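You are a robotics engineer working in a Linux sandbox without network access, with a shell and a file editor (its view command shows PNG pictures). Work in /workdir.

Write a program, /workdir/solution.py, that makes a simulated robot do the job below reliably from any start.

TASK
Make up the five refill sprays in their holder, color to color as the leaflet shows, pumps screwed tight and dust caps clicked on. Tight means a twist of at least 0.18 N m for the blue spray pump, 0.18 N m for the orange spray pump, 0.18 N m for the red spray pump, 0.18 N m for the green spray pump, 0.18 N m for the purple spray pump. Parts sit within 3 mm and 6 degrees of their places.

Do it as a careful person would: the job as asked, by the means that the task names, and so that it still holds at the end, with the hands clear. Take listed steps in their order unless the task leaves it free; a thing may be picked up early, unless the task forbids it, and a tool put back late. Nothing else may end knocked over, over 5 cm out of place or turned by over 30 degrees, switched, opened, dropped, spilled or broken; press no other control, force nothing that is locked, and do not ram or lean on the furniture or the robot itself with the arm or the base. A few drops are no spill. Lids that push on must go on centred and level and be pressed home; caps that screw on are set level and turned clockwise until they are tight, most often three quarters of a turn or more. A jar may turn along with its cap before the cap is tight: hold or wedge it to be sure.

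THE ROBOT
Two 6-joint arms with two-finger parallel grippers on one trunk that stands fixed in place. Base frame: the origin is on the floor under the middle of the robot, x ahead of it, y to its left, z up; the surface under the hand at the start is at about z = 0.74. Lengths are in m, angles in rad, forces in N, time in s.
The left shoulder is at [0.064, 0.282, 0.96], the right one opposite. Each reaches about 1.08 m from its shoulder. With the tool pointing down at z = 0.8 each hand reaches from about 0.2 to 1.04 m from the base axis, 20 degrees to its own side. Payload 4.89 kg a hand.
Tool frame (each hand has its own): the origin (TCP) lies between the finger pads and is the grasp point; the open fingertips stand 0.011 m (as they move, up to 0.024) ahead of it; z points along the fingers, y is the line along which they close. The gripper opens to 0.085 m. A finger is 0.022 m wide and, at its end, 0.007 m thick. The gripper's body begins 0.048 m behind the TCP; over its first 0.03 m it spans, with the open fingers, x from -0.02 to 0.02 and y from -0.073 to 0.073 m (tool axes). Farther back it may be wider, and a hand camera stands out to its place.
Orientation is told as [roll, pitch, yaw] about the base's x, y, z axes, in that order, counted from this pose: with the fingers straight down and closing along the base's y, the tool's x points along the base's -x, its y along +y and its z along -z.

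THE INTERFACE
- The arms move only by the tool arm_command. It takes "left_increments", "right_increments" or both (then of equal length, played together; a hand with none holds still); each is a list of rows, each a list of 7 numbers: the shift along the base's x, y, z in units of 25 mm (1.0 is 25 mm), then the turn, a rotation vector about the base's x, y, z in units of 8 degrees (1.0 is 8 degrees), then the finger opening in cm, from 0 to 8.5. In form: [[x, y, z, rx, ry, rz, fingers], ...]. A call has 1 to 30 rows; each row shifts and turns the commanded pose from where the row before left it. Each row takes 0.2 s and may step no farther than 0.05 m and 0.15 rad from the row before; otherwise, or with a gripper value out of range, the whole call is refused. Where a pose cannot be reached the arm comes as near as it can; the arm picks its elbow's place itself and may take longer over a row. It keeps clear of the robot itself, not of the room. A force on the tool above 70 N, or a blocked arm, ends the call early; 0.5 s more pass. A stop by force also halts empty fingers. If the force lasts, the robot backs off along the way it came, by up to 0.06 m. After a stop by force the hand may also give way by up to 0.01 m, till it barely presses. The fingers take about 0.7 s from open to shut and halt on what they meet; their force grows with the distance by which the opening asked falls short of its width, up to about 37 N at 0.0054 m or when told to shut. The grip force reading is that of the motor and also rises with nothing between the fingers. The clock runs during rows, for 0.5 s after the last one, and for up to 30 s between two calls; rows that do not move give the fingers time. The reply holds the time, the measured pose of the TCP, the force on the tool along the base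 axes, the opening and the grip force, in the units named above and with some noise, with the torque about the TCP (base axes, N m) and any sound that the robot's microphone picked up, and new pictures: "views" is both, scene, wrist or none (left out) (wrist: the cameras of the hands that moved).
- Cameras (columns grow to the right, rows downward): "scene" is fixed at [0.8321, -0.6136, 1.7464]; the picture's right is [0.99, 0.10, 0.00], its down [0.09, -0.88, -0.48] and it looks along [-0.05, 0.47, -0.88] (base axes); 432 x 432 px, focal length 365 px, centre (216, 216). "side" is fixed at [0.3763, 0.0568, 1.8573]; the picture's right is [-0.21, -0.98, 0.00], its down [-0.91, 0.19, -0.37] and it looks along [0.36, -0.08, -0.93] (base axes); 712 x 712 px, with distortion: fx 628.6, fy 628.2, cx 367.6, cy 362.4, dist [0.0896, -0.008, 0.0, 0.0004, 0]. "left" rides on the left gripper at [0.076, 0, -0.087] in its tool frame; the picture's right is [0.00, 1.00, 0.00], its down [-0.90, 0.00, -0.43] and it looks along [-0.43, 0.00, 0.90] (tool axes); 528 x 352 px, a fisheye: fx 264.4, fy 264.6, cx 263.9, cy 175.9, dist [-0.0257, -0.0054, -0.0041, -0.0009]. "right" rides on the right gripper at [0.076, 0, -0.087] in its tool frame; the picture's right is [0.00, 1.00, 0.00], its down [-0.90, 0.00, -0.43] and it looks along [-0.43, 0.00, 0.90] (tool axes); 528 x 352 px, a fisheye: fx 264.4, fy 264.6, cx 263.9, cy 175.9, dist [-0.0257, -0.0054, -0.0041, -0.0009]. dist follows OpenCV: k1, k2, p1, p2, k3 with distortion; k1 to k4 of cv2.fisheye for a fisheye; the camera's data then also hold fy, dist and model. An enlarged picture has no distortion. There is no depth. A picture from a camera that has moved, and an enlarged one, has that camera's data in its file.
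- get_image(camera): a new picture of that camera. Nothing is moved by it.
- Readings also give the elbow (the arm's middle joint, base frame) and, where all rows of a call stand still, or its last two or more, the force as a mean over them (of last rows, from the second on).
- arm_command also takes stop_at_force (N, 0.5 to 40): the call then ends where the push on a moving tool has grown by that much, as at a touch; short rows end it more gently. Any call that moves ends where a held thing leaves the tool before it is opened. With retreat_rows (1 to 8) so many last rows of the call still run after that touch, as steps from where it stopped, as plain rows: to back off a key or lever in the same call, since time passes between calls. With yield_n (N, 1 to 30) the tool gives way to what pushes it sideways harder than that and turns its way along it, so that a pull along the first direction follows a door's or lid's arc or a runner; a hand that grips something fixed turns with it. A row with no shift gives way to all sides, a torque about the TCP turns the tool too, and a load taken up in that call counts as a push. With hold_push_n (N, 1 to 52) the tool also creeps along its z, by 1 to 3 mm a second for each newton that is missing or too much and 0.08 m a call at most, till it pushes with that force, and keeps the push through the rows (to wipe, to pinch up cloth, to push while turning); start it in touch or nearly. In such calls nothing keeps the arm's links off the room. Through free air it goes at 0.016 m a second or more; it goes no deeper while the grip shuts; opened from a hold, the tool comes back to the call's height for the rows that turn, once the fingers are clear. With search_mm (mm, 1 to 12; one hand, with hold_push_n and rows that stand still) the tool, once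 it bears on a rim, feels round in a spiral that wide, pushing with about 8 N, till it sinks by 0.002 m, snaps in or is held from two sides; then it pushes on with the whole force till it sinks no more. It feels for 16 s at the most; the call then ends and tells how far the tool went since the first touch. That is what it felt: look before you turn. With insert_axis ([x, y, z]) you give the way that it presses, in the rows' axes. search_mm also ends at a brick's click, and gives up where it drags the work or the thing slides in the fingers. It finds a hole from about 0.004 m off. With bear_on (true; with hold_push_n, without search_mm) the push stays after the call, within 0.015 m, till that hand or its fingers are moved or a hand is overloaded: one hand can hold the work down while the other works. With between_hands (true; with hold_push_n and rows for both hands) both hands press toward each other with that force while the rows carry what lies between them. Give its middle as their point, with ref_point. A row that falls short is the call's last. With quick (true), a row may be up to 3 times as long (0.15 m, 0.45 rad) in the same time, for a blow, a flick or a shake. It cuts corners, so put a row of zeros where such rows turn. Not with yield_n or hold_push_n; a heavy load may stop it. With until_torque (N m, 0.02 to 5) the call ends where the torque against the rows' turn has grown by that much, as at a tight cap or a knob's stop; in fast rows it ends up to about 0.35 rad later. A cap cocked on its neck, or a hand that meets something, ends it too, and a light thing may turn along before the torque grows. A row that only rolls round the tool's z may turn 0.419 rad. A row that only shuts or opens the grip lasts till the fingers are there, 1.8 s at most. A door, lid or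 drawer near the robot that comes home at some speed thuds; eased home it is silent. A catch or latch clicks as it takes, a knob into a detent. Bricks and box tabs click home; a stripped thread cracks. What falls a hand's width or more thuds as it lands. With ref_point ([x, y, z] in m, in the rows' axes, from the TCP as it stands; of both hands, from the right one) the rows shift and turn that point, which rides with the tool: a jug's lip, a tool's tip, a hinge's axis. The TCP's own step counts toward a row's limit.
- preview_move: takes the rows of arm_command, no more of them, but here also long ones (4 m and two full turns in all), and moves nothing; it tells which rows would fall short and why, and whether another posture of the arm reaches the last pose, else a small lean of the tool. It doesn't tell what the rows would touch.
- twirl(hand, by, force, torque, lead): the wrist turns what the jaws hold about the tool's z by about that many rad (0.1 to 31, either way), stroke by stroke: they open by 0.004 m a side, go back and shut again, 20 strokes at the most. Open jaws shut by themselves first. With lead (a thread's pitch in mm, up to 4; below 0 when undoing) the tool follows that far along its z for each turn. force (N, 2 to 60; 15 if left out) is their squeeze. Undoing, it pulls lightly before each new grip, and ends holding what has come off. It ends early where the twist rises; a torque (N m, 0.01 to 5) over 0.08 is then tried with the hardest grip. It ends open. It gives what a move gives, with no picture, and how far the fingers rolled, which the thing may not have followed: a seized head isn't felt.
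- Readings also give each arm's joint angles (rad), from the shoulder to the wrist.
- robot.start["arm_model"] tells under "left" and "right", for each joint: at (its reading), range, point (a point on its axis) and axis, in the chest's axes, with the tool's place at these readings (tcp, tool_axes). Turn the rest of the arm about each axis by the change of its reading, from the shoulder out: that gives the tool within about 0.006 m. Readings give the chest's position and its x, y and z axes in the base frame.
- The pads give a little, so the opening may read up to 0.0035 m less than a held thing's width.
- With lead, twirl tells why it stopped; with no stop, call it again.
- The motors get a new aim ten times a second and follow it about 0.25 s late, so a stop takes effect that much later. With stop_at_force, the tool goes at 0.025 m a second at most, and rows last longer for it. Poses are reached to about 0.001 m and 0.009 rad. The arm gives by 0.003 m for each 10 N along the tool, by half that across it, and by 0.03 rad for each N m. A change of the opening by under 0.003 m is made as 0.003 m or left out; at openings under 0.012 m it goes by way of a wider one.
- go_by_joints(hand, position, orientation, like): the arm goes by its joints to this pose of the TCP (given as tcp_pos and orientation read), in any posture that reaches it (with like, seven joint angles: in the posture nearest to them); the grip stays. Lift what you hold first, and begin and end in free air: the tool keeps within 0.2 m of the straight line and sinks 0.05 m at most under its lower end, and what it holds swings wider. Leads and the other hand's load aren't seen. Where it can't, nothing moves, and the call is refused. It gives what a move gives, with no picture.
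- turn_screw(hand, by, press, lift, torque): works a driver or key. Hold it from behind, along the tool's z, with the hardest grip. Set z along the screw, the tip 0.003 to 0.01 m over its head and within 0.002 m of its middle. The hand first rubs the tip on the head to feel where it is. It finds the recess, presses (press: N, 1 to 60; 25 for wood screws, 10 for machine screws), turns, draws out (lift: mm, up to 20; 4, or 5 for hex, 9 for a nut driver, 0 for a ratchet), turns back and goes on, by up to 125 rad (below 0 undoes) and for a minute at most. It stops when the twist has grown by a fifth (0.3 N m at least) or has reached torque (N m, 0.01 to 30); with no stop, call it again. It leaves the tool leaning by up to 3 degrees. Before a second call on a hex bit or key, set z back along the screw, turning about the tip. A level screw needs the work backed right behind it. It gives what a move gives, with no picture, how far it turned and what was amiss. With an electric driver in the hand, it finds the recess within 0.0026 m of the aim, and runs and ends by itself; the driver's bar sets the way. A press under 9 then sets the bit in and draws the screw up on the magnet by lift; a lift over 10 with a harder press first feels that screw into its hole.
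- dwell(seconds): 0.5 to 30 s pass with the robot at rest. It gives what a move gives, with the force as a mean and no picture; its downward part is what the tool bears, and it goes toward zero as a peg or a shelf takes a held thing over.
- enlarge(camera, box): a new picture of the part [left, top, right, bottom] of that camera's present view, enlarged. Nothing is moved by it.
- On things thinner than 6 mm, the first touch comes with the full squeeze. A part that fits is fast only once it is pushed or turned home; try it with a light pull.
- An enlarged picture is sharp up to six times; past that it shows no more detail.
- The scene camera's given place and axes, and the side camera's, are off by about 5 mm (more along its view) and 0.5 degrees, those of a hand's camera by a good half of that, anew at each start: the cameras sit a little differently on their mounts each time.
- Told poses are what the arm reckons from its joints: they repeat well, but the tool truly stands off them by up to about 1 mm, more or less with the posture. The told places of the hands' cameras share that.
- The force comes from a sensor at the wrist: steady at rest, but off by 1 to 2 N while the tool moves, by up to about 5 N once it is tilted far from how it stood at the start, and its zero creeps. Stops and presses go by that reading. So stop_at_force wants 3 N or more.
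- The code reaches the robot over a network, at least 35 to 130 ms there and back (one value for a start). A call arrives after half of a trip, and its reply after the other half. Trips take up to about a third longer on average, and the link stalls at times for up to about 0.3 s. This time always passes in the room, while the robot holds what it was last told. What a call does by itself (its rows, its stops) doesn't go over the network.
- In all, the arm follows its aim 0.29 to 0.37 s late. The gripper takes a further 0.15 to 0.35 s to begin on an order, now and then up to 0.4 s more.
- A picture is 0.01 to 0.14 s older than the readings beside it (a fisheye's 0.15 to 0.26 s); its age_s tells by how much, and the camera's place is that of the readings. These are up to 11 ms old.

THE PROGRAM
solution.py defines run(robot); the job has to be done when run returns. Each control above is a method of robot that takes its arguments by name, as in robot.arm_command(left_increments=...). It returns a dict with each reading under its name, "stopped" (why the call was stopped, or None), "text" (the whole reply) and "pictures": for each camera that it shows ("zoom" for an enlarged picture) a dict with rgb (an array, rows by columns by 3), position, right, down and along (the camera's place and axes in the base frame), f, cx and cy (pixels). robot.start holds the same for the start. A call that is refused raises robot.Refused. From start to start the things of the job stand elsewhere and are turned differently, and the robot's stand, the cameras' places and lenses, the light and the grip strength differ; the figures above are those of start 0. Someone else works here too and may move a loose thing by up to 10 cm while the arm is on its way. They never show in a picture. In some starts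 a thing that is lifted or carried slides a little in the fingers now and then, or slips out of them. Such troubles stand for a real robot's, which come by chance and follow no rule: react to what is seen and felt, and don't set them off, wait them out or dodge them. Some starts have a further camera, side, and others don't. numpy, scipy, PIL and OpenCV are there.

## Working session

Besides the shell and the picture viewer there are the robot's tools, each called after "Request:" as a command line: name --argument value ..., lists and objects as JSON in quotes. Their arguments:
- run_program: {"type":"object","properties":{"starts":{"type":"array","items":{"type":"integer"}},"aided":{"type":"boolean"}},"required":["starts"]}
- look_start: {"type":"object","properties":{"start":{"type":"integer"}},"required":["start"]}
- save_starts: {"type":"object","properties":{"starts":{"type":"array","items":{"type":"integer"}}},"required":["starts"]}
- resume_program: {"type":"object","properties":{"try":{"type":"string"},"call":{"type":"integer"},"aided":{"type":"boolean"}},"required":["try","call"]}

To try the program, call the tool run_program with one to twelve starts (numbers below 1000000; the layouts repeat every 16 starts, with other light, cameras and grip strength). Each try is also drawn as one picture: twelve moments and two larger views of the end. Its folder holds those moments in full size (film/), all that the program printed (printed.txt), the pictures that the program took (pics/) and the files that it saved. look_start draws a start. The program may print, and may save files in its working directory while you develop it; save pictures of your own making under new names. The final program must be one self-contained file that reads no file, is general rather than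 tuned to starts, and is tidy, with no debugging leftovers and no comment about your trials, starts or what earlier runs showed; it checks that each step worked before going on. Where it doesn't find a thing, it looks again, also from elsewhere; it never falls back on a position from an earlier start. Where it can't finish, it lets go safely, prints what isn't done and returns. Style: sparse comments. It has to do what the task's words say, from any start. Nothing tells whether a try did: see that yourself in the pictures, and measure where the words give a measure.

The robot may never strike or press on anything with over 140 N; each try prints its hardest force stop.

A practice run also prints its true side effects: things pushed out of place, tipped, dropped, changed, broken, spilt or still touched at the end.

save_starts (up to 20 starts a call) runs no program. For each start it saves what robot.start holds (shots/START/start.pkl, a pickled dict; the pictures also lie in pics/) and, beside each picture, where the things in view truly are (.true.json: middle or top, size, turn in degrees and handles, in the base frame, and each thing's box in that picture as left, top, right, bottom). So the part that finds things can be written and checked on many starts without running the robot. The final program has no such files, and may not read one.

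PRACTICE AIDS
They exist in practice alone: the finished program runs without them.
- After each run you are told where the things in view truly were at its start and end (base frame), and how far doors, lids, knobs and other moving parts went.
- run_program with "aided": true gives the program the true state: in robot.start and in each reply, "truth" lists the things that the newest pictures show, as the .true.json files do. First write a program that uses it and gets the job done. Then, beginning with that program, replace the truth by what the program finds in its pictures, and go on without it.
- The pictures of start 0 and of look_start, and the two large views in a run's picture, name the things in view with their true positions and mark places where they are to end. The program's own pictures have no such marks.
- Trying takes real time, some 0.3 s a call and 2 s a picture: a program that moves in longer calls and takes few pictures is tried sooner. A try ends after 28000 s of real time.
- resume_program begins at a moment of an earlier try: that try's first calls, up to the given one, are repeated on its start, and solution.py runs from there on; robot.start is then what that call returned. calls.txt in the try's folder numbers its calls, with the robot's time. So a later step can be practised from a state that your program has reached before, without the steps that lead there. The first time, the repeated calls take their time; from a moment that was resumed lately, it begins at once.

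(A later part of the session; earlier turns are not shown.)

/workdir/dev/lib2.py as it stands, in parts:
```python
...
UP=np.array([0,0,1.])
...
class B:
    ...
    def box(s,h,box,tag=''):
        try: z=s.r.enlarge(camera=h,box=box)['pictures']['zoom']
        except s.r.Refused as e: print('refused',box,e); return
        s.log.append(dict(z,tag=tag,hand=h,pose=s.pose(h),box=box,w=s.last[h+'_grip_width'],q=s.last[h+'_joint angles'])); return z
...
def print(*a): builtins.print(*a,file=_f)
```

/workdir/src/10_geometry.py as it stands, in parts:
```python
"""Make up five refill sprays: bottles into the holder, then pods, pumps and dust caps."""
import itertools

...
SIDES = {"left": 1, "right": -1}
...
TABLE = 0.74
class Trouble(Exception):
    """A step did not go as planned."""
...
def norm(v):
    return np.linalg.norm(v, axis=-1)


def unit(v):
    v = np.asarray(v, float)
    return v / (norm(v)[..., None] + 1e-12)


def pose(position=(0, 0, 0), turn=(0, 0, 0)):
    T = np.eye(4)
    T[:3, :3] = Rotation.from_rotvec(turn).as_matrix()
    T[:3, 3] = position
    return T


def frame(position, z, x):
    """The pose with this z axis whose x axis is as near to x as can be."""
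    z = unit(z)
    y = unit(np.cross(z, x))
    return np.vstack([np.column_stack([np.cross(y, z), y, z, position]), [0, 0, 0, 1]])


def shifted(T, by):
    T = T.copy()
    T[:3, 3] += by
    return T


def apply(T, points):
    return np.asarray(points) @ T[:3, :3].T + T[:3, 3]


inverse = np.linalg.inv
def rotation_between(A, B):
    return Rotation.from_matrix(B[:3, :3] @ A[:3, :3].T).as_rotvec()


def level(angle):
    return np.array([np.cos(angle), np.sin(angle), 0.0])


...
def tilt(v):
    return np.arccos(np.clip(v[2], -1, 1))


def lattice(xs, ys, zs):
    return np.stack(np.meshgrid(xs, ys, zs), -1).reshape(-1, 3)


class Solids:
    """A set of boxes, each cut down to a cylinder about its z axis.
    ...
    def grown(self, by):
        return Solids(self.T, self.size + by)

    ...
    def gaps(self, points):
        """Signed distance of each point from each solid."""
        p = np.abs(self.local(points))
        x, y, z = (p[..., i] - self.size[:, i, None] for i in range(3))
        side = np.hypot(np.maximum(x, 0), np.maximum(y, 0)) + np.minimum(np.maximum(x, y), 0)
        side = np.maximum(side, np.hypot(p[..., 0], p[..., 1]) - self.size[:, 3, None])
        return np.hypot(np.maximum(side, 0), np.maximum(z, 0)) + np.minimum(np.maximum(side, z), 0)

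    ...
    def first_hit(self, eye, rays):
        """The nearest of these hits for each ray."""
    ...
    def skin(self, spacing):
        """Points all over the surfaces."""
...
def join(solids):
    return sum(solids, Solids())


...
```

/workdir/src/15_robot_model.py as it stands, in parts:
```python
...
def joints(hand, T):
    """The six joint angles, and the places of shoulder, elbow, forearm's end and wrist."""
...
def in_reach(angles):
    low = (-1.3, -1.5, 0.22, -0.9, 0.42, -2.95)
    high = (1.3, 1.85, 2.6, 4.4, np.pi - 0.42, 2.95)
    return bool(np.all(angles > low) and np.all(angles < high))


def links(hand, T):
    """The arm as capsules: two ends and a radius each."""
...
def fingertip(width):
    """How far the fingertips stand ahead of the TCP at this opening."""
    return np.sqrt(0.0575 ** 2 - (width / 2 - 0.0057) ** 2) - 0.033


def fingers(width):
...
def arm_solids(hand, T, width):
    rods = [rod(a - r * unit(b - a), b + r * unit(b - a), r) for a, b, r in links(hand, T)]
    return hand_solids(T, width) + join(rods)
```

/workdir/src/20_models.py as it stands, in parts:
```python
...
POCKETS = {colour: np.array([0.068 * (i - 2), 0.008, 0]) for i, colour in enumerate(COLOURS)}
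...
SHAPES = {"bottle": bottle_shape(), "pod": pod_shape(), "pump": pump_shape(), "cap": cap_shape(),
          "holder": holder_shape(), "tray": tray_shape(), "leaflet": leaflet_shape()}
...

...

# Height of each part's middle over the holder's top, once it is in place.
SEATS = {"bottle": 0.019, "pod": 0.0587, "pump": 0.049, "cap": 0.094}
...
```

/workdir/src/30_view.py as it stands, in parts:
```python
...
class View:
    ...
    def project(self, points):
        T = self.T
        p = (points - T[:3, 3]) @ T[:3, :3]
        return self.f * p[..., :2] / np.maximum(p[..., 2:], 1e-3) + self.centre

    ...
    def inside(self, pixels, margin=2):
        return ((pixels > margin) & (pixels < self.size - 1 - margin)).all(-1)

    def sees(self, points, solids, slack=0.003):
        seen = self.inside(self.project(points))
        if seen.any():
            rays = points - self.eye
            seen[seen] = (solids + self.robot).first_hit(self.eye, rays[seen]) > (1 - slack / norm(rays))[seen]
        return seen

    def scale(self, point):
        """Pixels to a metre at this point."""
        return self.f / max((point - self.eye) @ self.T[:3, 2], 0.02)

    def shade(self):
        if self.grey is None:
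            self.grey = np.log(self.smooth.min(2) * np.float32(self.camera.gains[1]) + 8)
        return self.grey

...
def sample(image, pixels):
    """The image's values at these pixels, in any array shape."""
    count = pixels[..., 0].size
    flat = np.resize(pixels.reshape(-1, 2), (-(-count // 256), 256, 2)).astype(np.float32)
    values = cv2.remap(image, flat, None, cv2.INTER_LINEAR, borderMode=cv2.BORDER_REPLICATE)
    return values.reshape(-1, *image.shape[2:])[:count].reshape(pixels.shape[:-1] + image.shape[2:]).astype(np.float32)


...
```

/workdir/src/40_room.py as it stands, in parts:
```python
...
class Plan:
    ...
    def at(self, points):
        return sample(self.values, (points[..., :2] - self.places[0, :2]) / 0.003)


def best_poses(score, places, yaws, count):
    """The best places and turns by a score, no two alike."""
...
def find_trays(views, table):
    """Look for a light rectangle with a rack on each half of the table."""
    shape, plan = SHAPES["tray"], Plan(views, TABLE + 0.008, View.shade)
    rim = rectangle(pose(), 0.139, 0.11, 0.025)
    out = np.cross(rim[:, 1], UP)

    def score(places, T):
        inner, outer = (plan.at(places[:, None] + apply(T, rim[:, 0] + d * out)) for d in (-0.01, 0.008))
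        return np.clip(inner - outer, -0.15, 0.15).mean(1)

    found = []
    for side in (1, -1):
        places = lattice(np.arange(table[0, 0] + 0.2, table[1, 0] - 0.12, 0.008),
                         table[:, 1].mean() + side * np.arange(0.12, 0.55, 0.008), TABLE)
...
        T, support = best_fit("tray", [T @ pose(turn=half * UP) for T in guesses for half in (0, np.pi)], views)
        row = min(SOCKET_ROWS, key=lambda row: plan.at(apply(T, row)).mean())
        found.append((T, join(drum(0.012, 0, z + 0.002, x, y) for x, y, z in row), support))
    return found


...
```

```bash
cd /workdir; export OMP_NUM_THREADS=1 OPENBLAS_NUM_THREADS=1
cat > src/50_world.py <<'E'


# ---------------------------------------------------------------- finding the parts

class Part:
    def __init__(self, colour, kind):
        self.colour, self.kind, self.shape = colour, kind, SHAPES[kind]
        self.T = None
        self.score = 0.0
        self.seated = False
        self.done = False
        self.failures = 0

    def __str__(self):
        return f"{self.colour} {self.kind}"

    @property
    def solids(self):
        return self.shape.solids.at(self.T)

    @property
    def middle(self):
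        """The middle of the coloured piece."""
        return apply(self.T, self.shape.middle)


def agreement(shape, T, colour, views, others, same):
    """How well a shape's coloured outline matches that colour in the views, and how much of it shows.

    Others may hide it; same are the known things of its colour.
    """
    both = either = shown = 0.0
    corners = apply(T, shape.corners)
    coloured, plain, halo = shape.coloured.at(T), shape.plain.at(T), shape.coloured.grown(0.007).at(T)
    for view in views:
        low, high = (pick(view.project(corners), 0) for pick in (np.min, np.max))
        pixels = lattice(*np.linspace(low, high, 26).T, 0)[:, :2]
        rays, eye = view.rays(pixels), view.eye
        own, white = coloured.first_hit(eye, rays), plain.first_hit(eye, rays)
        depth = np.where(np.isfinite(own), own, halo.first_hit(eye, rays))
        open_ = view.inside(pixels) & ((others + view.robot).first_hit(eye, rays) > depth)
        expected = open_ & (own < white)
        around = open_ & ~expected & np.isinf(same.grown(0.002).first_hit(eye, rays))
        found = sample(view.mask(colour), pixels) / 255
        size = (own < white).sum() + 1
        both += found[expected].sum() / size
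        either += (expected.sum() + found[around].sum()) / size
        shown += expected.sum() / size
    return both / (either + 0.02), shown


def resting_poses(kind, tipped):
    """The ways a part can rest: the height of its coloured middle over the ground, and its turns."""
    middle = SHAPES[kind].middle[2]
    half, radius = HALF_LENGTHS[kind], WIDTHS[kind] / 2
    yaws = np.radians((0, 22, 45, 68) if kind == "bottle" else (0,))
    standing = (-0.007 if kind == "pump" else half) + middle, [frame(0 * UP, UP, level(a)) for a in yaws]
    lying = radius, [frame(0 * UP, level(a), UP) for a in np.radians(np.arange(0, 360, 30))]
    upturned = half - middle, [frame(0 * UP, -UP, level(a)) for a in yaws]
    return [standing, lying, upturned][:3 if tipped else 1 + (kind == "pump")]


def tube_poses(middle, views, others):
    """Poses of a lying pump about its collar that put its dip tube on a bright line."""
    yaw, rise, aside = lattice(np.radians(np.arange(0, 360, 2.5)), (-0.3, 0, 0.15), (-0.003, 0, 0.003)).T
    axis = np.column_stack([np.cos(yaw) * np.cos(rise), np.sin(yaw) * np.cos(rise), np.sin(rise)])
    centre = middle + aside[:, None] * unit(np.cross(axis, UP))
    points = centre[:, None] - np.linspace(0.02, 0.068, 7)[:, None] * axis[:, None]
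    total, count = np.zeros(len(yaw)), np.full(len(yaw), 5.0)
    for view in views:
        seen = view.sees(points.reshape(-1, 3), others).reshape(len(yaw), -1)
        side = 0.0035 * unit(np.cross(axis, middle - view.eye))[:, None]
        left, on, right = (sample(view.shade(), view.project(points + s * side)) for s in (-1, 0, 1))
        total += (seen * np.clip(on - np.maximum(left, right), -0.03, 0.1)).sum(1)
        count += seen.sum(1)
    score, found = total / count, []
    for _ in range(3):
        best = score.argmax()
        found.append(frame(centre[best] - SHAPES["pump"].middle[2] * axis[best], axis[best], UP))
        score[axis @ axis[best] > 0.94] = -1
    return found


def best_views(views, point, others):
    """The few views that show a point best."""
    views = [view for view in views if view.inside(view.project(point), -20)]
    return sorted(views, key=lambda view: -view.scale(point) * (1 + view.sees(point[None], others)[0]))[:5]


class World:
    def __init__(self):
        self.parts = {(colour, kind): Part(colour, kind) for kind in KINDS for colour in COLOURS}
        self.table = self.holder = self.leaflet = None
        self.trays = []

    def known(self, without=()):
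        return [part for part in self.parts.values() if part.T is not None and part not in without]

    def stack(self, colour):
        """What is in the holder of one colour."""
        return [part for part in self.known() if part.colour == colour and part.seated]

    def ground(self):
        """What things can rest on."""
        return (box((self.table[0, 0], -2, 0), (2, 2, TABLE)) + SHAPES["holder"].plain.at(self.holder)
                + join(SHAPES["tray"].solids.at(T) for T, _ in self.trays))

    def furniture(self):
        return (self.ground() + join(sockets.at(T) for T, sockets in self.trays)
                + SHAPES["leaflet"].solids.at(self.leaflet))

    def walls(self):
        """The walls behind the table and to its right, and whatever stands to its left."""
        (_, right), (back, left) = self.table
        return (box((back - 0.01, -2, 0), (3, 2, 3)) + box((-1, -3, 0), (3, right - 0.005, 3))
                + box((0, left + 0.03, 0), (3, 3, TABLE + 0.16)))

    def solids(self, without=()):
        return self.furniture() + join(part.solids for part in self.known(without))

    def painted(self, colour, without=()):
        """Everything known that shows this colour."""
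        label = SHAPES["holder"].coloured[[COLOURS.index(colour)]].at(self.holder)
        return (label + SHAPES["leaflet"].solids[:1].grown(0.004).at(self.leaflet)
                + join(part.solids for part in self.known(without) if part.colour == colour))

    def height_under(self, point):
        return point[2] - min(self.ground().first_hit(point, -UP[None])[0], point[2] - TABLE)

    def seat(self, part):
        """The pose in which a part belongs."""
        bottle = self.parts[part.colour, "bottle"]
        if bottle.seated and part is not bottle:
            return bottle.T @ pose((SEATS[part.kind] - SEATS["bottle"]) * UP)
        return self.holder @ pose(POCKETS[part.colour] + SEATS[part.kind] * UP)

    def move_holder(self, T):
        for part in self.known():
            if part.seated:
                part.T = T @ inverse(self.holder) @ part.T
        self.holder = T

    def judge(self, part, T, views, stages, shift=0.008):
        """Fit a part to the views from a guess; gives the pose, a score up to 1, and how much shows."""
        others = self.solids([part]).grown(-0.0005)
        lean = 0.15 if abs(T[2, 2]) < 0.985 else 0.03
        T, support = fit(part.shape, T, views, others, stages, (shift, shift, shift / 2, lean, lean, 0.4), part.colour)
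        match, shown = agreement(part.shape, T, part.colour, views, others, self.painted(part.colour, [part]))
        sunk = min(self.ground().gaps(apply(T, part.shape.body)).min(), apply(T, part.shape.points)[:, 2].min() - TABLE)
        return T, match * (0.65 + 0.35 * support) + 30 * min(sunk + 0.005, 0), shown

    def settle(self, part, T, views, reach):
        """Judge a guess, and for a lying pump the other ways that it could point."""
        best = self.judge(part, T, views, [step for step in (0.012, 0.008, 0.005, 0.003, 0.002, 0.001) if step <= reach])
        if part.kind == "pump" and abs(T[2, 2]) < 0.7 and 0.25 < best[1] < 0.85:
            for T in tube_poses(apply(best[0], part.shape.middle), views, self.solids([part])):
                best = max(best, self.judge(part, T, views, (0.003, 0.002, 0.002, 0.001)), key=lambda found: found[1])
        return best

    def patches(self, colour, views):
        """Each view's mask of what is not accounted for in a colour, and its patches: ray and area."""
        painted, found = self.painted(colour).grown(0.003), []
        for view in views:
            mask = view.mask(colour)[::2, ::2].copy()
            rows, columns = np.nonzero(mask)
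            if len(rows):
                rays = view.rays(2.0 * np.column_stack([columns, rows]))
                mask[rows, columns] = 255 * np.isinf((painted + view.robot).first_hit(view.eye, rays))
            patches = []
            for outline in cv2.findContours(mask, cv2.RETR_EXTERNAL, cv2.CHAIN_APPROX_SIMPLE)[0]:
                if cv2.contourArea(outline) > 3:
                    hull = cv2.convexHull(outline)
                    cv2.fillConvexPoly(mask, hull, 255)
                    moments = cv2.moments(hull)
                    centre = np.array([[moments["m10"], moments["m01"]]]) / moments["m00"]
                    patches.append((view.rays(2 * centre)[0], 4 * moments["m00"]))
            found.append((view, cv2.GaussianBlur(mask, (0, 0), view.f / 100), patches))
        return found

    def seeds(self, kind, height, patches):
        """Places at a height over the ground where the views agree on a patch fit for this kind."""
        usual = {"bottle": 0.0035, "pod": 0.0006, "pump": 0.0009, "cap": 0.0008}[kind]
        points, merit = [], []
        for view, _, found in patches:
            for (ray, area), ground in itertools.product(found, TABLE + np.array([0, 0.004, 0.04, 0.072])):
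                point = view.eye + ray * (ground + height - view.eye[2]) / min(ray[2], -0.1)
                share = area / view.scale(point) ** 2 / norm(ray) / usual
                if (0.08 < share < 4 and np.all(point[:2] > self.table[0]) and np.all(point[:2] < self.table[1])
                        and abs(self.height_under(point + 0.002 * UP) - ground) < (0.002 if ground < 0.77 else 0.032)):
                    points.append(point)
                    merit.append(-0.3 * abs(np.log(share)))
        if not points:
            return []
        points, solids = np.array(points), self.solids()
        seen = np.array([view.sees(points, solids) for view, _, _ in patches])
        covered = np.array([sample(mask, view.project(points) / 2) / 255 for view, mask, _ in patches])
        votes = (seen * covered).sum(0) / (seen.sum(0) + 0.3)
        kept = []
        for i in np.argsort(-(votes + merit)):
            if (votes[i] > 0.3 or seen[:, i].sum() < 2) and all(norm(points[i] - other) > 0.009 for other in kept):
                kept.append(points[i])
        return kept[:5]

    def guesses(self, part, patches, tipped):
        """Scored poses of a part that would account for some of the patches."""
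        others, same, rough = self.solids([part]), self.painted(part.colour, [part]), []
        for height, turns in resting_poses(part.kind, tipped):
            for point in self.seeds(part.kind, height, patches):
                views = best_views([view for view, _, _ in patches], point, others)
                poses = [shifted(turn, point - apply(turn, part.shape.middle)) for turn in turns]
                scores = [agreement(part.shape, T, part.colour, views[:3], others, same)[0] for T in poses]
                rough.append((max(scores), poses[np.argmax(scores)], views))
        found = []
        for match, T, views in sorted(rough, key=lambda guess: -guess[0])[:5 if tipped else 3]:
            if match > 0.25:
                T, score, shown = self.settle(part, T, views, 0.012)
                if shown > 0.45:
                    found.append((score - 0.04 * (part.kind != "pump" and T[2, 2] < 0.9), part, T))
        return found

    def discover(self, views, doubtful=()):
        """Find the lost parts, the surest first since they hide others; doubtful ones move only if clearly seen."""
        for kinds, least, tipped in ((KINDS[:1], 0.65, False), (KINDS, 0.72, False), (KINDS, 0.6, True), (KINDS, 0.45, True)):
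            for colour in COLOURS:
                wanted = [part for part in (self.parts[colour, kind] for kind in kinds)
                          if part.T is None or (part in doubtful and not tipped)]
                patches = self.patches(colour, views) if wanted else None
                found = [guess for part in wanted for guess in self.guesses(part, patches, tipped)]
                for score, part, T in sorted(found, key=lambda guess: -guess[0]):
                    taken = join(other.solids for other in self.known([part]))
                    room = taken.gaps(apply(T, np.vstack([part.shape.body, part.shape.middle]))).min(initial=1)
                    if score > least and part in wanted and room > -0.005:
                        part.T, part.score = T, score
                        wanted.remove(part)

    def update(self, views, focus):
        """Bring what lies around a point up to date with new views of it."""
        for i, (T, sockets) in enumerate(self.trays):
            if norm(T[:3, 3] - focus) < 0.22:
                T, support = fit(SHAPES["tray"], T, views, join(part.solids for part in self.known()),
                                 (0.005, 0.003, 0.002, 0.001), (0.002, 0.002, 0.0003, 0.0005, 0.0005, 0.015))
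                if support > 0.5:
                    self.trays[i] = T, sockets
        doubtful = []
        for part in self.known():
            if not part.seated:
                near = best_views(views, part.middle, self.solids([part]))
                T, score, shown = self.settle(part, part.T, near, 0.008) if near else (None, 0, 0)
                if shown < 0.7:
                    doubtful.append(part)
                else:
                    part.T, part.score = T if score > 0.62 else None, score
        self.discover(views, doubtful)
E
python - <<'E'
p='/workdir/src/20_models.py'; s=open(p).read()
s=s.replace('''# Height of each part's middle''','''WIDTHS = {"bottle": 0.042, "pod": 0.0229, "pump": 0.0308, "cap": 0.0269}
HALF_LENGTHS = {"bottle": 0.049, "pod": 0.0185, "pump": 0.0527, "cap": 0.014}

# Height of each part's middle''')
open(p,'w').write(s)
p='/workdir/src/40_room.py'; s=open(p).read()
s=s.replace("guesses = best_poses(score, places, np.arange(-90, 90, 3), 2)","guesses = best_poses(score, places, np.arange(-90, 90, 3), 5)")
open(p,'w').write(s)
E
cd dev; python r3.py "[7,5,9,10]"
```

```text
7 H0.74 0.98 tab[ 0.305 -0.717  1.119  0.576] T[0.741 0.291] 0 3 0.88 T[ 0.741 -0.37 ] 0 2 0.78 L[ 0.898 -0.04 ] 0 0.81 5s 10s
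    
5 H0.46 0.98 tab[ 0.353 -0.771  1.173  0.528] T[0.791 0.239] -0 3 0.71 T[ 0.791 -0.419] 0 2 0.73 L[ 0.962 -0.071] -2 0.57 5s 14s
    orange pump 0.58 e34 dt9 tilt102; red pump 0.54 e2 dt10 tilt80; 
9 H0.66 1.00 tab[ 0.353 -0.717  1.17   0.579] T[0.792 0.291] 0 3 0.61 T[ 0.791 -0.369] 0 2 0.80 L[ 0.955 -0.022] -1 0.78 5s 21s
    blue bottle 0.62 e2 dt0 tilt0; orange cap 0.57 e4 dt0 tilt0; 
10 H0.73 0.95 tab[ 0.398 -0.666  1.218  0.636] T[0.84 0.34] -0 3 0.79 T[ 0.84 -0.32] 0 2 0.78 L[ 1.006 -0.015] 2 0.76 4s 11s
    orange pod 0.60 e2 dt0 tilt0; purple pump 0.57 e0 dt0 tilt85; 
```

```bash
cd /workdir; export OMP_NUM_THREADS=1 OPENBLAS_NUM_THREADS=1
sed -i 's/^import itertools$/import functools\nimport itertools/' src/10_geometry.py
cat > src/60_plan.py <<'E'


# ---------------------------------------------------------------- planning

NO_LOAD = np.zeros((0, 3))
FAR = 0.03


@functools.cache
def hand_skin(millimetres):
    """Points on the hand, in clusters with a middle and a reach each."""
    points = np.vstack([fingers(millimetres / 1000).skin(0.006), PALM.skin(0.011)])
    layer = np.digitize(points[:, 2], (-0.085, -0.025))
    clusters = [points[layer == i] for i in range(3)]
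    return [(p, p.mean(0), norm(p - p.mean(0)).max()) for p in clusters]


class Line:
    """A straight move that turns about the upright the way the wrist can, keeping level things level."""

    def __init__(self, hand, A, B):
        self.A, self.shift = A, B[:3, 3] - A[:3, 3]
        _, _, z, w = Rotation.from_rotvec(rotation_between(A, B)).as_quat()
        self.yaw = 2 * np.arctan2(z, w)
        self.swing = rotation_between(A, pose(turn=-self.yaw * UP) @ B)
        if abs(self.yaw) > 0.3:
            rolls = [joints(hand, self.at(t))[0][5] for t in np.linspace(0, 1, 7)]
            if np.abs(np.diff(rolls)).max() > np.pi:
                self.yaw -= 2 * np.pi * np.sign(self.yaw)
        self.turn = np.hypot(self.yaw, norm(self.swing))

    def at(self, t):
        T = pose(turn=t * self.yaw * UP) @ pose(turn=t * self.swing) @ self.A
        T[:3, 3] = self.A[:3, 3] + t * self.shift
        return T


class Space:
    """What one arm has to keep clear of."""

    def __init__(self, hand, solids):
        self.hand, self.solids = hand, solids

    def gap(self, T, points, middle=None, reach=None):
        if not len(points):
            return FAR
        if middle is None:
            middle, reach = points.mean(0), 0.07
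        return self.solids.near(apply(T, middle), reach + FAR).gaps(apply(T, points)).min(initial=FAR)

    def room(self, T, width):
        """The least gap around the hand and arm; below zero where the pose is out of reach."""
        if not in_reach(joints(self.hand, T)[0]):
            return -1.0
        capsules = links(self.hand, T)
        cores = np.concatenate([np.linspace(a, b, 6) for a, b, _ in capsules])
        gaps = self.solids.gaps(cores).min(0) - np.repeat([radius for _, _, radius in capsules], 6) - 0.01
        return min(gaps.min(), *(self.gap(T, *cluster) for cluster in hand_skin(round(width * 1000))))

    def sweep(self, poses, width, need, load=NO_LOAD, load_need=None):
        """The least room on the way through the poses, or -1 as soon as it is under the need."""
        least, load_need = FAR, need if load_need is None else load_need
        for A, B in zip(poses, poses[1:]):
            line, t = Line(self.hand, A, B), 0.0
            length = norm(line.shift) + 0.15 * line.turn + 1e-6
            while True:
                T = line.at(t)
                room, gap = self.room(T, width), self.gap(T, load)
                if room < need or gap < load_need:
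                    return -1.0
                least = min(least, room)
                if t == 1:
                    break
                t = min(1, t + (0.005 + max(min(room, gap), 0)) / length)
        return least

    def route(self, A, B, width, load=NO_LOAD):
        """The poses that lead from A to B, as low as there is room for."""
        def free(poses):
            ends = [T for T in (poses[0], poses[-1]) if T is A or T is B]
            return self.sweep(poses, width, min([0.015] + [self.room(T, width) - 0.002 for T in ends]), load,
                              min([0.015] + [self.gap(T, load) - 0.002 for T in ends])) > -1

        if min(self.room(T, width) for T in (A, B)) == -1:
            return None
        if free([A, B]):
            return [B]
        for pull, rise in sorted(itertools.product((0, 0.07, 0.15, 0.25), (0, 0.03, 0.06, 0.1, 0.15, 0.22)), key=sum):
            height = max(A[2, 3], B[2, 3]) + rise
            a, b = (shifted(T, [-min(pull, max(T[0, 3] - 0.5, 0)), 0, height - T[2, 3]]) for T in (A, B))
            if free([A, a]) and free([b, B]) and free([a, b]):
                return [a, b, B]
        return None

    def way_in(self, T, width, need):
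        """The pose from which open fingers come straight to T, and the room they have."""
        if self.room(T, width) >= need:
            for back in (-T[:3, 2], UP):
                start = shifted(T, 0.055 * back)
                room = self.sweep([T, start], width, need)
                if room > 0:
                    return start, room
        return None, -1.0

    def way_out(self, T, width, load, need):
        """The poses that lift a held part clear: straight up, or first out from under something."""
        for rise in (0.005, 0.025, 0.07):
            raised = shifted(T, rise * UP)
            if self.gap(raised, load) > 0.002:
                break
        if self.sweep([T, raised], width, need, load, min(self.gap(T, load), 0) - 0.001) < 0:
            return None
        back = -unit(T[:3, 2] * (1, 1, 0) + 0.01 * T[:3, 0])
        for distance in (0, 0.04, 0.08, 0.13):
            out = shifted(raised, distance * back)
            poses = [raised, out, shifted(out, (0.08 - rise) * UP)]
            if self.sweep(poses, width, need, load, min(self.gap(raised, load) - 0.001, 0.002)) > 0:
                return poses if distance else poses[2:]
        return None


class Grip:
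    """A way to take a part: the tool's pose in the part's frame, and what it is good for."""

    def __init__(self, part, hand, T, width, cost, firm):
        self.part, self.hand, self.width = part, hand, width
        self.G = inverse(part.T) @ T
        self.slant = tilt(-self.G[:3, 2])
        self.fits = firm and self.slant < (1.1 if part.kind == "pump" else 0.55 if part.kind == "cap" else 0.85)
        self.cost = cost + 1.2 * self.slant ** 2 * self.fits - 0.8 * SIDES[hand] * T[1, 3] + 0.1 * abs(joints(hand, T)[0][5])
        self.opening = self.start = self.lift = None

    @property
    def load(self):
        return apply(inverse(self.G), self.part.shape.points)


# Where on its axis a part is held, and how far the fingertips pass that point.
HOLDS = {"bottle": (0.019, (0.01,)), "pod": (0.0139, (0.0035, 0.001)), "pump": (0.019, (0.006, 0.002)),
         "cap": (0.004, (0.007, 0.002))}
# How far over its seat a part begins to enter.
ENTRIES = {"bottle": 0.03, "pod": 0.0278, "pump": 0.0807, "cap": 0.0217}


def tool_pose(point, closing, lean, width, beyond):
    """The tool's pose with its fingertips so far beyond a point, leaning about the closing line."""
    z = apply(pose(turn=lean * closing), unit(np.cross(closing, np.cross(closing, UP))))
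    return frame(point + (beyond - fingertip(width)) * z, z, np.cross(closing, z))


def grips(part):
    """All ways to take a part, the best first."""
    T, axis = part.T, part.T[:3, 2]
    base = T if part.kind == "bottle" else frame(T[:3, 3], axis, UP + 0.01 * X)
    closings = [base[:3, :3] @ level(a) for a in np.radians(np.arange(0, 360, 90 if part.kind == "bottle" else 15))]
    closings = [closing for closing in closings if abs(closing[2]) < min(abs(c[2]) for c in closings) + 0.15]
    height, depths = HOLDS[part.kind]
    holds = [(height, closings, WIDTHS[part.kind], depth, 0.8 * i, True) for i, depth in enumerate(depths)]
    if part.kind == "pump" and abs(axis[2]) < 0.7:
        holds += [(z, closings, 0.004, 0.005, 1.2 - 10 * z, False) for z in (-0.012, -0.028, -0.043)]
        holds += [(0.0465, closings, 0.014, 0.005, 1.5, False), (height, (axis, -axis), 0.024, -0.01, 2.5, False)]
    leans = np.radians(np.arange(-60, 61, 15) if abs(axis[2]) > 0.7 else np.arange(-60, 61, 7.5))
    found = []
    for z, lines, width, depth, cost, firm in holds:
        for hand, closing, lean in itertools.product(SIDES, lines, leans):
            tool = tool_pose(apply(T, z * UP), closing, lean, width, depth)
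            if in_reach(joints(hand, tool)[0]):
                found.append(Grip(part, hand, tool, width, cost + 0.7 * lean ** 2, firm))
    return sorted(found, key=lambda grip: grip.cost)


def crowding(room):
    return 2.5 * max(0, 1 - room / 0.007) ** 2


class Planner:
    def __init__(self, world, parked):
        self.world, self.parked = world, parked
        self.need = 0.0015

    def space(self, hand, without=()):
        other = "left" if hand == "right" else "right"
        return Space(hand, self.world.solids(without) + self.world.walls()
                     + arm_solids(other, self.parked[other], 0.085).grown(0.03))

    def try_pick(self, grip, space):
        """Work out the way to and from a grip; gives its cost, which is inf where there is no room."""
        T = grip.part.T @ grip.G
        if space.room(T, grip.width) < self.need:
            return np.inf
        best = np.inf
        for gap, cost in ((0.007, 0), (0.0035, 0.6)):
            opening = max(grip.width + 2 * gap, 0.014)
            start, room = space.way_in(T, opening, self.need) if cost < best else (None, 0)
            if start is not None and cost + crowding(room) < best:
                best, grip.opening, grip.start = cost + crowding(room), opening, start
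        grip.lift = space.way_out(T, grip.width, grip.load, self.need) if best < np.inf else None
        return grip.cost + best if grip.lift else np.inf

    def best_pick(self, part, candidates, follow_up, without=()):
        """The cheapest of these grips that has room and a follow-up, with that follow-up."""
        spaces = {hand: self.space(hand, [part, *without]) for hand in SIDES}
        best, least, known = None, np.inf, {}
        for grip in candidates:
            if grip.cost >= least:
                break
            key = (grip.hand, *np.round([*grip.G[2], grip.width], 3))
            if known.get(key, True) is None:
                continue
            cost = self.try_pick(grip, spaces[grip.hand])
            if cost < least:
                if key not in known:
                    known[key] = follow_up(grip)
                if known[key] is not None:
                    best, least = grip, cost
        return best

    def set_down(self, grip, T, space, rise):
        """Whether a held part can be let down to T and let go; gives the room, the opening and the way back."""
        tool = T @ grip.G
        opening = max(grip.width + 0.009, 0.014)
        back, room = space.way_in(tool, opening, 0.003)
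        if back is not None:
            room = min(room, space.sweep([tool, shifted(tool, rise * UP)], grip.width, 0.003))
        return room, opening, back

    def fitting(self, grip, without=(), near=None):
        """The best pose of a held part in its seat, of those that differ by a turn about its axis."""
        part, world = grip.part, self.world
        stack, seat = world.stack(part.colour), world.seat(part)
        space = self.space(grip.hand, [part, *stack, *without])
        loose = join(other.solids for other in world.known([part, *without]) if not other.seated)
        column = lattice(0, 0, np.arange(0, ENTRIES[part.kind] + 0.03, 0.01))[:, None] + apply(seat, part.shape.points)
        if loose.gaps(column.reshape(-1, 3)).min(initial=1) < 0:
            return None
        own = Space(grip.hand, join(other.solids for other in stack))
        options = []
        for yaw in np.radians(np.arange(0, 360, 90 if part.kind == "bottle" else 15)):
            T = seat @ pose(turn=yaw * UP)
            angles = joints(grip.hand, T @ grip.G)[0]
            if in_reach(angles):
                options.append((0.1 * abs(angles[5] - (near or 0)) + 0.3 * abs(angles[4] - np.pi / 2), T))
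        best, least = None, np.inf
        for cost, T in sorted(options, key=lambda option: option[0]):
            if cost < least and min(own.gap(T @ grip.G, *c) for c in hand_skin(round(grip.width * 1000))) > -0.0025:
                room = self.set_down(grip, T, space, ENTRIES[part.kind] + 0.03)[0]
                if room > 0 and cost + crowding(room - 0.004) < least:
                    best, least = T, cost + crowding(room - 0.004)
        return best

    def direct(self, part, without=(), hands=SIDES):
        """A grip that takes a part straight to its seat."""
        candidates = [grip for grip in grips(part) if grip.fits and grip.hand in hands]
        return self.best_pick(part, candidates, lambda grip: self.fitting(grip, without), without)

    def spots(self, part):
        """Open places on the table, the best first."""
        world = self.world
        places = lattice(np.arange(world.table[0, 0] + 0.1, 0.85, 0.025), np.arange(-0.35, 0.4, 0.025), TABLE + 0.01)
        gaps = world.solids([part])[1:].gaps(places).min(0)
        merit = 4 * np.minimum(gaps, 0.11) - 0.5 * norm(places[:, :2] - (0.56, 0)) - 0.2 * norm(places - part.T[:3, 3])
        kept = []
        for i in np.argsort(-merit):
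            if gaps[i] > 0.04 and len(kept) < 4 and all(norm(places[i] - other) > 0.08 for other in kept):
                kept.append(places[i])
        return kept

    def staging(self, grip, onward=True):
        """A pose on the open table to set a held part down in; with onward, one that leads on to its seat."""
        part, space = grip.part, self.space(grip.hand, [grip.part])
        standing = part.kind != "pump" and grip.slant < 1.1
        along = grip.G[:3, 2] if part.kind != "bottle" else np.round(unit(grip.G[:3, 2] * (1, 1, 0)))
        for spot, yaw in itertools.product(self.spots(part), np.radians((180, 135, 225, 90, 270, 45, 315, 0))):
            if standing:
                T = frame([*spot[:2], TABLE + HALF_LENGTHS[part.kind]], UP, level(yaw))
            else:
                T = frame([*spot[:2], TABLE + WIDTHS[part.kind] / 2], level(yaw), UP) @ inverse(frame(0 * UP, UP, -along))
            lifted = shifted(T, 0.02 * UP)
            if space.gap(lifted, part.shape.points) > 0.012 and self.set_down(grip, shifted(T, 0.002 * UP), space, 0.05)[0] > 0:
                before, part.T = part.T, T
                leads_on = not onward or self.direct(part)
                part.T = before
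                if leads_on:
                    return T
        return None

    def pick(self, part):
        """The next grip on the way to seating a part, and whether it goes by way of the table."""
        grip = self.direct(part)
        if grip and grip.cost < 2.5:
            return grip, False
        detour = self.best_pick(part, grips(part), self.staging)
        if grip or detour:
            return grip or detour, not grip
        loose = sorted((other for other in self.world.known([part]) if not other.seated),
                       key=lambda other: min(norm(other.middle - part.middle), norm(other.middle - self.world.seat(part)[:3, 3])))
        for count, other in enumerate(loose[:5], 1):
            if self.direct(part, loose[:count]) or self.best_pick(part, grips(part), self.staging, loose[:count]):
                grip = self.best_pick(other, grips(other), lambda grip: self.staging(grip, onward=False))
                if grip:
                    return grip, True
        raise Trouble(f"there is no room to take the {part}")

    def viewpoint(self, arm, point, targets, taken, without=(), distance=0.22):
        """A pose and route from which the camera sees the most of some points, from a new side."""
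        space, solids = self.space(arm.hand), self.world.solids(without)
        aim = frame(arm.camera.told[:3, 3], (-0.25, 0, 0.97), X)
        options = []
        for lean, bearing in [(0, 0), *itertools.product((0.35, 0.65, 0.95), np.radians(np.arange(0, 360, 30)))]:
            out = np.cos(lean) * UP + np.sin(lean) * level(bearing)
            apart = min([np.arccos(min(out @ unit(eye - point), 1)) for eye in taken] + [0.7])
            for reach in (distance, 1.35 * distance):
                eye = point + reach * out
                seen = np.mean(solids.first_hit(eye, targets - eye) > 0.99)
                for yaw in np.radians(np.arange(0, 360, 60)):
                    T = frame(eye, -out, level(yaw)) @ inverse(aim)
                    effort = norm(rotation_between(arm.T, T)) + 3 * norm(T[:3, 3] - arm.T[:3, 3])
                    options.append((0.06 * effort + 0.25 * lean + 3 * reach - 2 * seen - 1.5 * apart, T))
        for _, T in sorted(options, key=lambda option: option[0]):
            if space.room(T, arm.opening) > 0.02:
                route = space.route(arm.T, T, arm.opening)
                if route:
                    return route
        return None
E
cd dev; cat > p1.py <<'E'
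from load import *
import time,multiprocessing as mp
PARK={h:shifted(TOOL_DOWN,p) for h,p in (('left',(.38,.45,1.12)),('right',(.38,-.29,1.12)))}
def loadw(s):
    d=pickle.load(open('/workdir/dev/w%d.pkl'%s,'rb')); W=World(); W.table=d['table']; W.holder=d['holder']; W.leaflet=d['leaflet']; W.trays=[(a,Solids(b,c)) for a,b,c in d['trays']]
    for k,T in d['parts'].items():
        if T is not None and T[2,2]>.99: T=frame(T[:3,3],UP,T[:3,0])
        W.parts[k].T=T
    return W
def play(W):
    P=Planner(W,PARK); o=''; t0=time.time()
    for p in W.parts.values():
        if p.T is None: o+='LOST %s; '%p; continue
        for n in range(5):
            t=time.time()
            try: g,staged=P.pick(p)
            except Trouble as e: o+='TROUBLE %s at %s; '%(e,p.T[:3,3].round(3)); p.T=W.seat(p); p.seated=True; break
            q=g.part; tool=q.T@g.G; sp=P.space(g.hand,[q])
            T=P.staging(g,q is p) if staged else P.fitting(g)
            r=sp.route(g.lift[-1],shifted(T@g.G,(.05 if staged else ENTRIES[q.kind]+.03)*UP),g.width,g.load)
            r0=P.space(g.hand).route(PARK[g.hand],g.start,g.opening)
            if staged or g.slant>.1 and (q.kind!='pump' or abs(g.slant-.7)>.25) or not r or not r0 or time.time()-t>8: 
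                o+='%s%s %s b%.0f g%.0f w%.0f room%.1f lift%d%s%s %.0fs; '%('STAGE ' if staged else '',q,g.hand[0],np.degrees(g.slant),np.degrees(tilt(-tool[:3,2])),g.width*1e3,sp.room(tool,g.opening)*1e3,len(g.lift),'' if r else ' NOROUTE','' if r0 else ' NOROUTE0',time.time()-t)
            q.T=T
            if not staged: q.seated=True; break
    return '%.0fs %s'%(time.time()-t0,o)
def one(s): return '%d %s'%(s,play(loadw(s)))
if __name__=='__main__':
    with mp.Pool(2) as P:
        for o in P.imap(one,eval(sys.argv[1])): print(o,flush=True)
E
timeout 550 python p1.py "range(16)"
```

```text
0 55s TROUBLE there is no room to take the purple bottle at [ 1.037 -0.292  0.786]; TROUBLE there is no room to take the purple pod at [ 0.694 -0.32   0.76 ]; blue pump l b61 g30 w31 room4.8 lift1 0s; STAGE orange pump l b111 g1 w31 room5.6 lift1 1s; STAGE purple cap l b0 g0 w27 room6.9 lift1 2s; STAGE red pump l b69 g15 w14 room3.7 lift3 2s; STAGE purple pump r b90 g23 w24 room4.9 lift3 1s; red cap r b15 g15 w27 room5.6 lift3 0s; 
1 132s green bottle l b15 g15 w42 room30.0 lift1 0s; purple bottle r b15 g15 w42 room19.8 lift1 0s; TROUBLE there is no room to take the blue pod at [0.694 0.39  0.763]; TROUBLE there is no room to take the purple pod at [ 0.695 -0.22   0.763]; STAGE orange pump l b91 g1 w4 room12.3 lift1 5s; TROUBLE there is no room to take the red pump at [0.776 0.367 0.758]; TROUBLE there is no room to take the green pump at [ 0.78  -0.254  0.762]; TROUBLE there is no room to take the purple pump at [ 0.76  -0.32   0.805]; 
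2 114s TROUBLE there is no room to take the blue pod at [0.745 0.34  0.764]; TROUBLE there is no room to take the green pod at [ 0.743 -0.37   0.762]; TROUBLE there is no room to take the purple pod at [ 0.743 -0.27   0.762]; STAGE blue pump l b90 g23 w24 room6.3 lift1 1s; orange pump l b61 g30 w31 room5.8 lift1 0s; STAGE purple pump r b89 g0 w14 room9.5 lift3 1s; purple cap l b15 g15 w27 room10.9 lift1 0s; 
3 183s red bottle r b15 g15 w42 room23.7 lift1 0s; green bottle l b15 g15 w42 room30.0 lift1 0s; TROUBLE there is no room to take the blue pod at [0.744 0.29  0.762]; orange pod l b15 g15 w23 room8.9 lift1 0s; TROUBLE there is no room to take the green pod at [ 0.744 -0.42   0.763]; TROUBLE there is no room to take the purple pod at [ 0.744 -0.32   0.762]; blue pump l b61 g30 w31 room2.2 lift1 0s; orange pump l b62 g30 w31 room4.8 lift1 1s; TROUBLE there is no room to take the red pump at [0.81  0.29  0.805]; TROUBLE there is no room to take the green pump at [ 0.81  -0.32   0.804]; STAGE purple pump r b85 g8 w31 room4.5 lift3 2s; purple cap l b15 g15 w27 room8.3 lift1 0s; 
4 121s blue bottle l b30 g30 w42 room18.7 lift1 0s; TROUBLE there is no room to take the blue pod at [0.693 0.241 0.759]; TROUBLE there is no room to take the green pod at [ 0.712 -0.478  0.762]; purple pod r b15 g15 w23 room9.0 lift1 0s; STAGE red pump l b90 g19 w24 room4.8 lift3 2s; STAGE green pump r b107 g15 w4 room8.1 lift3 2s; TROUBLE there is no room to take the purple pump at [ 0.777 -0.478  0.804]; purple cap l b15 g15 w27 room7.7 lift1 0s; 
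5 143s STAGE green bottle l b30 g30 w42 room6.3 lift1 1s; green bottle l b15 g15 w42 room30.0 lift1 0s; TROUBLE there is no room to take the blue pod at [0.745 0.239 0.762]; red pod l b15 g15 w23 room29.5 lift1 0s; TROUBLE there is no room to take the purple pod at [ 0.745 -0.371  0.761]; STAGE blue pump l b88 g0 w31 room4.9 lift1 2s; TROUBLE there is no room to take the red pump at [0.823 0.273 0.757]; TROUBLE there is no room to take the green pump at [ 0.81  -0.37   0.805]; blue cap l b15 g15 w27 room13.7 lift1 0s; 
6 202s orange bottle l b15 g15 w42 room30.0 lift1 0s; TROUBLE there is no room to take the blue pod at [0.743 0.389 0.763]; TROUBLE there is no room to take the green pod at [ 0.745 -0.319  0.761]; TROUBLE there is no room to take the purple pod at [ 0.744 -0.219  0.762]; blue pump l b61 g30 w31 room4.1 lift1 1s; orange pump l b60 g30 w31 room1.6 lift1 0s; TROUBLE there is no room to take the green pump at [ 0.81  -0.219  0.805]; STAGE purple pump r b89 g0 w4 room2.2 lift3 2s; blue cap l b15 g15 w27 room8.8 lift1 0s; purple cap l b15 g15 w27 room8.9 lift1 1s; 
```

```bash
cd /workdir; export OMP_NUM_THREADS=1 OPENBLAS_NUM_THREADS=1
python - <<'E'
p='/workdir/src/60_plan.py'; s=open(p).read()
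s=s.replace('''        if self.sweep([T, raised], width, need, load, min(self.gap(T, load), 0) - 0.001) < 0:
''','''        heights = apply(T, load)[:, 2]
        top = load[heights > heights.max() - 0.01]
        if self.sweep([T, raised], width, need, top, min(self.gap(T, top), 0) - 0.001) < 0:
''')
open(p,'w').write(s)
E
cd dev; cat > p2.py <<'E'
from p1 import *
np.set_printoptions(precision=3,suppress=True,linewidth=200)
s,c,k=eval(sys.argv[1]); W=loadw(s); P=Planner(W,PARK); p=W.parts[c,k]
for q in W.parts.values():
    if KINDS.index(q.kind)<KINDS.index(k): q.T=W.seat(q); q.seated=True
print(p.T,W.table,W.leaflet[:3,3],[t[0][:2,3] for t in W.trays])
print([(str(q),(q.middle-p.middle).round(3)) for q in W.known([p]) if norm(q.middle-p.middle)<.12])
R=[]
for g in grips(p):
    sp=P.space(g.hand,[p]); T=p.T@g.G; r=sp.room(T,g.width); r2=sp.room(T,g.width+.007)
    R.append((r2,r,g,T,sp))
for r2,r,g,T,sp in sorted(R,key=lambda x:-x[0])[:12]:
    pts=np.vstack([c[0] for c in hand_skin(round(g.width*1000+7))]); G=sp.solids.gaps(apply(T,pts)); i,j=np.unravel_index(G.argmin(),G.shape)
    print(g.hand[0],'b%.0f w%.0f'%(np.degrees(g.slant),g.width*1e3),'z',T[:3,2],'x',T[:3,0],'room %.1f %.1f'%(r*1e3,r2*1e3),'hand %.1f'%(G.min()*1e3),pts[j],sp.solids.T[i,:3,3],'in',sp.way_in(T,g.width+.007,.0015)[1]>0,'out',bool(sp.way_out(T,g.width,g.load,.0015)))
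E
python p2.py "0,'purple','bottle'"; timeout 500 python p1.py "range(16)"
```

```text
[[ 0.994  0.11   0.     1.037]
 [-0.11   0.994  0.    -0.292]
 [ 0.    -0.     1.     0.786]
 [ 0.     0.     0.     1.   ]] [[ 0.299 -0.714]
 [ 1.119  0.576]] [ 0.901 -0.03   0.74 ] [array([0.741, 0.29 ]), array([ 0.741, -0.369])]
[]
r b45 w42 z [ 0.703 -0.078 -0.707] x [-0.703  0.078 -0.707] room -14.7 -14.6 hand -14.6 [-0.008  0.064 -0.077] [ 0.984 -0.031  0.864] in False out False
r b30 w42 z [ 0.497 -0.055 -0.866] x [-0.861  0.095 -0.5  ] room -14.7 -14.8 hand -14.8 [-0.003  0.06  -0.087] [ 0.984 -0.031  0.864] in False out False
r b60 w42 z [ 0.861 -0.095 -0.5  ] x [-0.497  0.055 -0.866] room -46.6 -46.6 hand -15.0 [-0.008  0.066 -0.072] [ 0.984 -0.031  0.864] in False out False
0 16s TROUBLE there is no room to take the purple bottle at [ 1.037 -0.292  0.786]; blue pump l b61 g30 w31 room4.8 lift1 0s; STAGE orange pump l b111 g1 w31 room5.6 lift1 1s; STAGE purple cap l b0 g0 w27 room6.9 lift1 3s; STAGE red pump l b69 g15 w14 room3.7 lift3 2s; STAGE purple pump r b90 g23 w24 room4.9 lift3 2s; red cap r b15 g15 w27 room5.6 lift3 0s; 
1 26s green bottle l b15 g15 w42 room30.0 lift1 0s; purple bottle r b15 g15 w42 room19.8 lift1 0s; STAGE orange pump l b91 g1 w4 room12.3 lift1 7s; TROUBLE there is no room to take the red pump at [0.776 0.367 0.758]; TROUBLE there is no room to take the green pump at [ 0.78  -0.254  0.762]; 
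2 10s STAGE blue pump l b90 g23 w24 room6.3 lift1 1s; orange pump l b61 g30 w31 room5.8 lift1 1s; STAGE purple pump r b89 g0 w14 room9.5 lift3 2s; purple cap l b15 g15 w27 room10.9 lift1 0s; 
3 10s red bottle r b15 g15 w42 room23.7 lift1 0s; green bottle l b15 g15 w42 room30.0 lift1 0s; orange pod l b15 g15 w23 room8.9 lift1 0s; blue pump l b61 g30 w31 room2.2 lift1 0s; orange pump l b62 g30 w31 room4.8 lift1 1s; STAGE purple pump r b85 g8 w31 room4.5 lift3 2s; purple cap l b15 g15 w27 room8.3 lift1 0s; 
4 11s blue bottle l b30 g30 w42 room18.7 lift1 0s; purple pod r b15 g15 w23 room9.0 lift1 0s; STAGE red pump l b90 g19 w24 room4.8 lift3 2s; STAGE green pump r b107 g15 w4 room8.1 lift3 2s; purple cap l b15 g15 w27 room7.7 lift1 0s; 
5 12s STAGE green bottle l b30 g30 w42 room6.3 lift1 1s; green bottle l b15 g15 w42 room30.0 lift1 0s; red pod l b15 g15 w23 room29.5 lift1 0s; STAGE blue pump l b88 g0 w31 room4.9 lift1 2s; TROUBLE there is no room to take the red pump at [0.823 0.273 0.757]; blue cap l b15 g15 w27 room13.7 lift1 0s; 
6 9s orange bottle l b15 g15 w42 room30.0 lift1 0s; blue pump l b61 g30 w31 room4.1 lift1 1s; orange pump l b60 g30 w31 room1.6 lift1 0s; STAGE purple pump r b89 g0 w4 room2.2 lift3 2s; blue cap l b15 g15 w27 room8.8 lift1 0s; purple cap l b15 g15 w27 room8.9 lift1 0s; 
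7 22s blue bottle l b15 g15 w42 room30.0 lift1 0s; blue pod l b15 g15 w23 room8.6 lift1 1s; orange pump l b55 g38 w31 room4.4 lift1 1s; TROUBLE there is no room to take the red pump at [0.705 0.247 0.76 ]; STAGE purple pump r b106 g15 w31 room2.3 lift1 3s; green cap r b15 g15 w27 room5.0 lift1 0s; purple cap l b15 g15 w27 room3.1 lift1 1s; 
8 14s orange bottle l b30 g30 w42 room30.0 lift1 0s; purple bottle r b15 g15 w42 room30.0 lift1 0s; STAGE blue pump l b116 g30 w31 room3.6 lift1 3s; STAGE orange pump l b91 g0 w31 room10.5 lift1 2s; STAGE purple pump r b128 g38 w31 room3.6 lift1 3s; 
9 22s red bottle r b15 g15 w42 room30.0 lift1 0s; green bottle l b15 g15 w42 room30.0 lift1 0s; STAGE blue pump l b88 g0 w31 room6.4 lift1 1s; TROUBLE there is no room to take the red pump at [0.838 0.347 0.758]; TROUBLE there is no room to take the green pump at [ 0.79  -0.313  0.759]; STAGE purple pump r b90 g1 w24 room1.9 lift1 2s; orange cap l b15 g15 w27 room6.0 lift1 0s; 
10 15s red bottle r b15 g15 w42 room5.7 lift1 NOROUTE 1s; TROUBLE there is no room to take the green bottle at [1.127 0.333 0.787]; purple bottle r b15 g15 w42 room30.0 lift1 0s; blue pod l b15 g15 w23 room6.6 lift1 0s; green pod r b15 g15 w23 room12.9 lift1 1s; purple pod r b15 g15 w23 room8.5 lift1 1s; STAGE blue pump l b83 g8 w31 room4.7 lift1 2s; STAGE green pump r b76 g15 w4 room6.0 lift3 2s; TROUBLE there is no room to take the purple pump at [ 0.876 -0.366  0.759]; blue cap l b15 g15 w27 room3.9 lift1 1s; orange cap l b15 g15 w27 room8.2 lift1 0s; red cap r b15 g15 w27 room7.3 lift1 0s; green cap r b15 g15 w27 room6.8 lift1 1s; 
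11 32s green bottle l b15 g15 w42 room30.0 lift3 0s; blue pump l b60 g30 w31 room5.8 lift1 0s; orange pump l b60 g30 w31 room5.3 lift1 0s; TROUBLE there is no room to take the red pump at [0.763 0.285 0.76 ]; TROUBLE there is no room to take the purple pump at [ 0.829 -0.362  0.759]; red cap r b15 g15 w27 room7.2 lift1 0s; purple cap l b15 g15 w27 room9.0 lift1 0s; 
12 18s blue bottle l b15 g15 w42 room30.0 lift1 0s; green bottle l b30 g30 w42 room22.6 lift3 0s; purple bottle r b15 g15 w42 room29.2 lift1 0s; blue pod l b15 g15 w23 room11.7 lift1 0s; STAGE blue pump l b90 g0 w31 room5.4 lift1 2s; STAGE orange pump l b98 g8 w31 room4.4 lift1 2s; TROUBLE there is no room to take the red pump at [0.88  0.383 0.766]; blue cap l b15 g15 w27 room9.5 lift1 0s; orange cap l b15 g15 w27 room6.9 lift1 1s; red cap r b15 g15 w27 room6.8 lift1 1s; 
13 19s green bottle l b15 g15 w42 room20.6 lift1 0s; purple pod r b15 g15 w23 room9.7 lift1 0s; STAGE blue pump l b130 g23 w31 room5.7 lift1 3s; STAGE red pump l b90 g30 w24 room1.7 lift3 3s; STAGE green pump r b107 g15 w31 room6.8 lift3 1s; TROUBLE there is no room to take the purple pump at [ 0.773 -0.299  0.763]; 
14 22s orange pod l b15 g15 w23 room24.8 lift1 0s; purple pod r b15 g15 w23 room4.9 lift1 0s; STAGE blue pump l b97 g8 w31 room4.0 lift1 2s; STAGE orange pump l b106 g15 w14 room7.0 lift1 1s; TROUBLE there is no room to take the red pump at [0.759 0.363 0.76 ]; TROUBLE there is no room to take the green pump at [ 0.831 -0.327  0.759]; purple cap l b15 g15 w27 room9.4 lift1 0s; 
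15 10s blue bottle l b15 g15 w42 room30.0 lift1 0s; orange bottle l b45 g45 w42 room2.9 lift1 0s; red bottle r b15 g15 w42 room30.0 lift1 0s; green bottle l b30 g30 w42 room30.0 lift3 1s; purple bottle r b15 g15 w42 room30.0 lift1 0s; TROUBLE there is no room to take the green pump at [ 0.884 -0.217  0.759]; purple cap l b15 g15 w27 room9.7 lift1 0s; 
```

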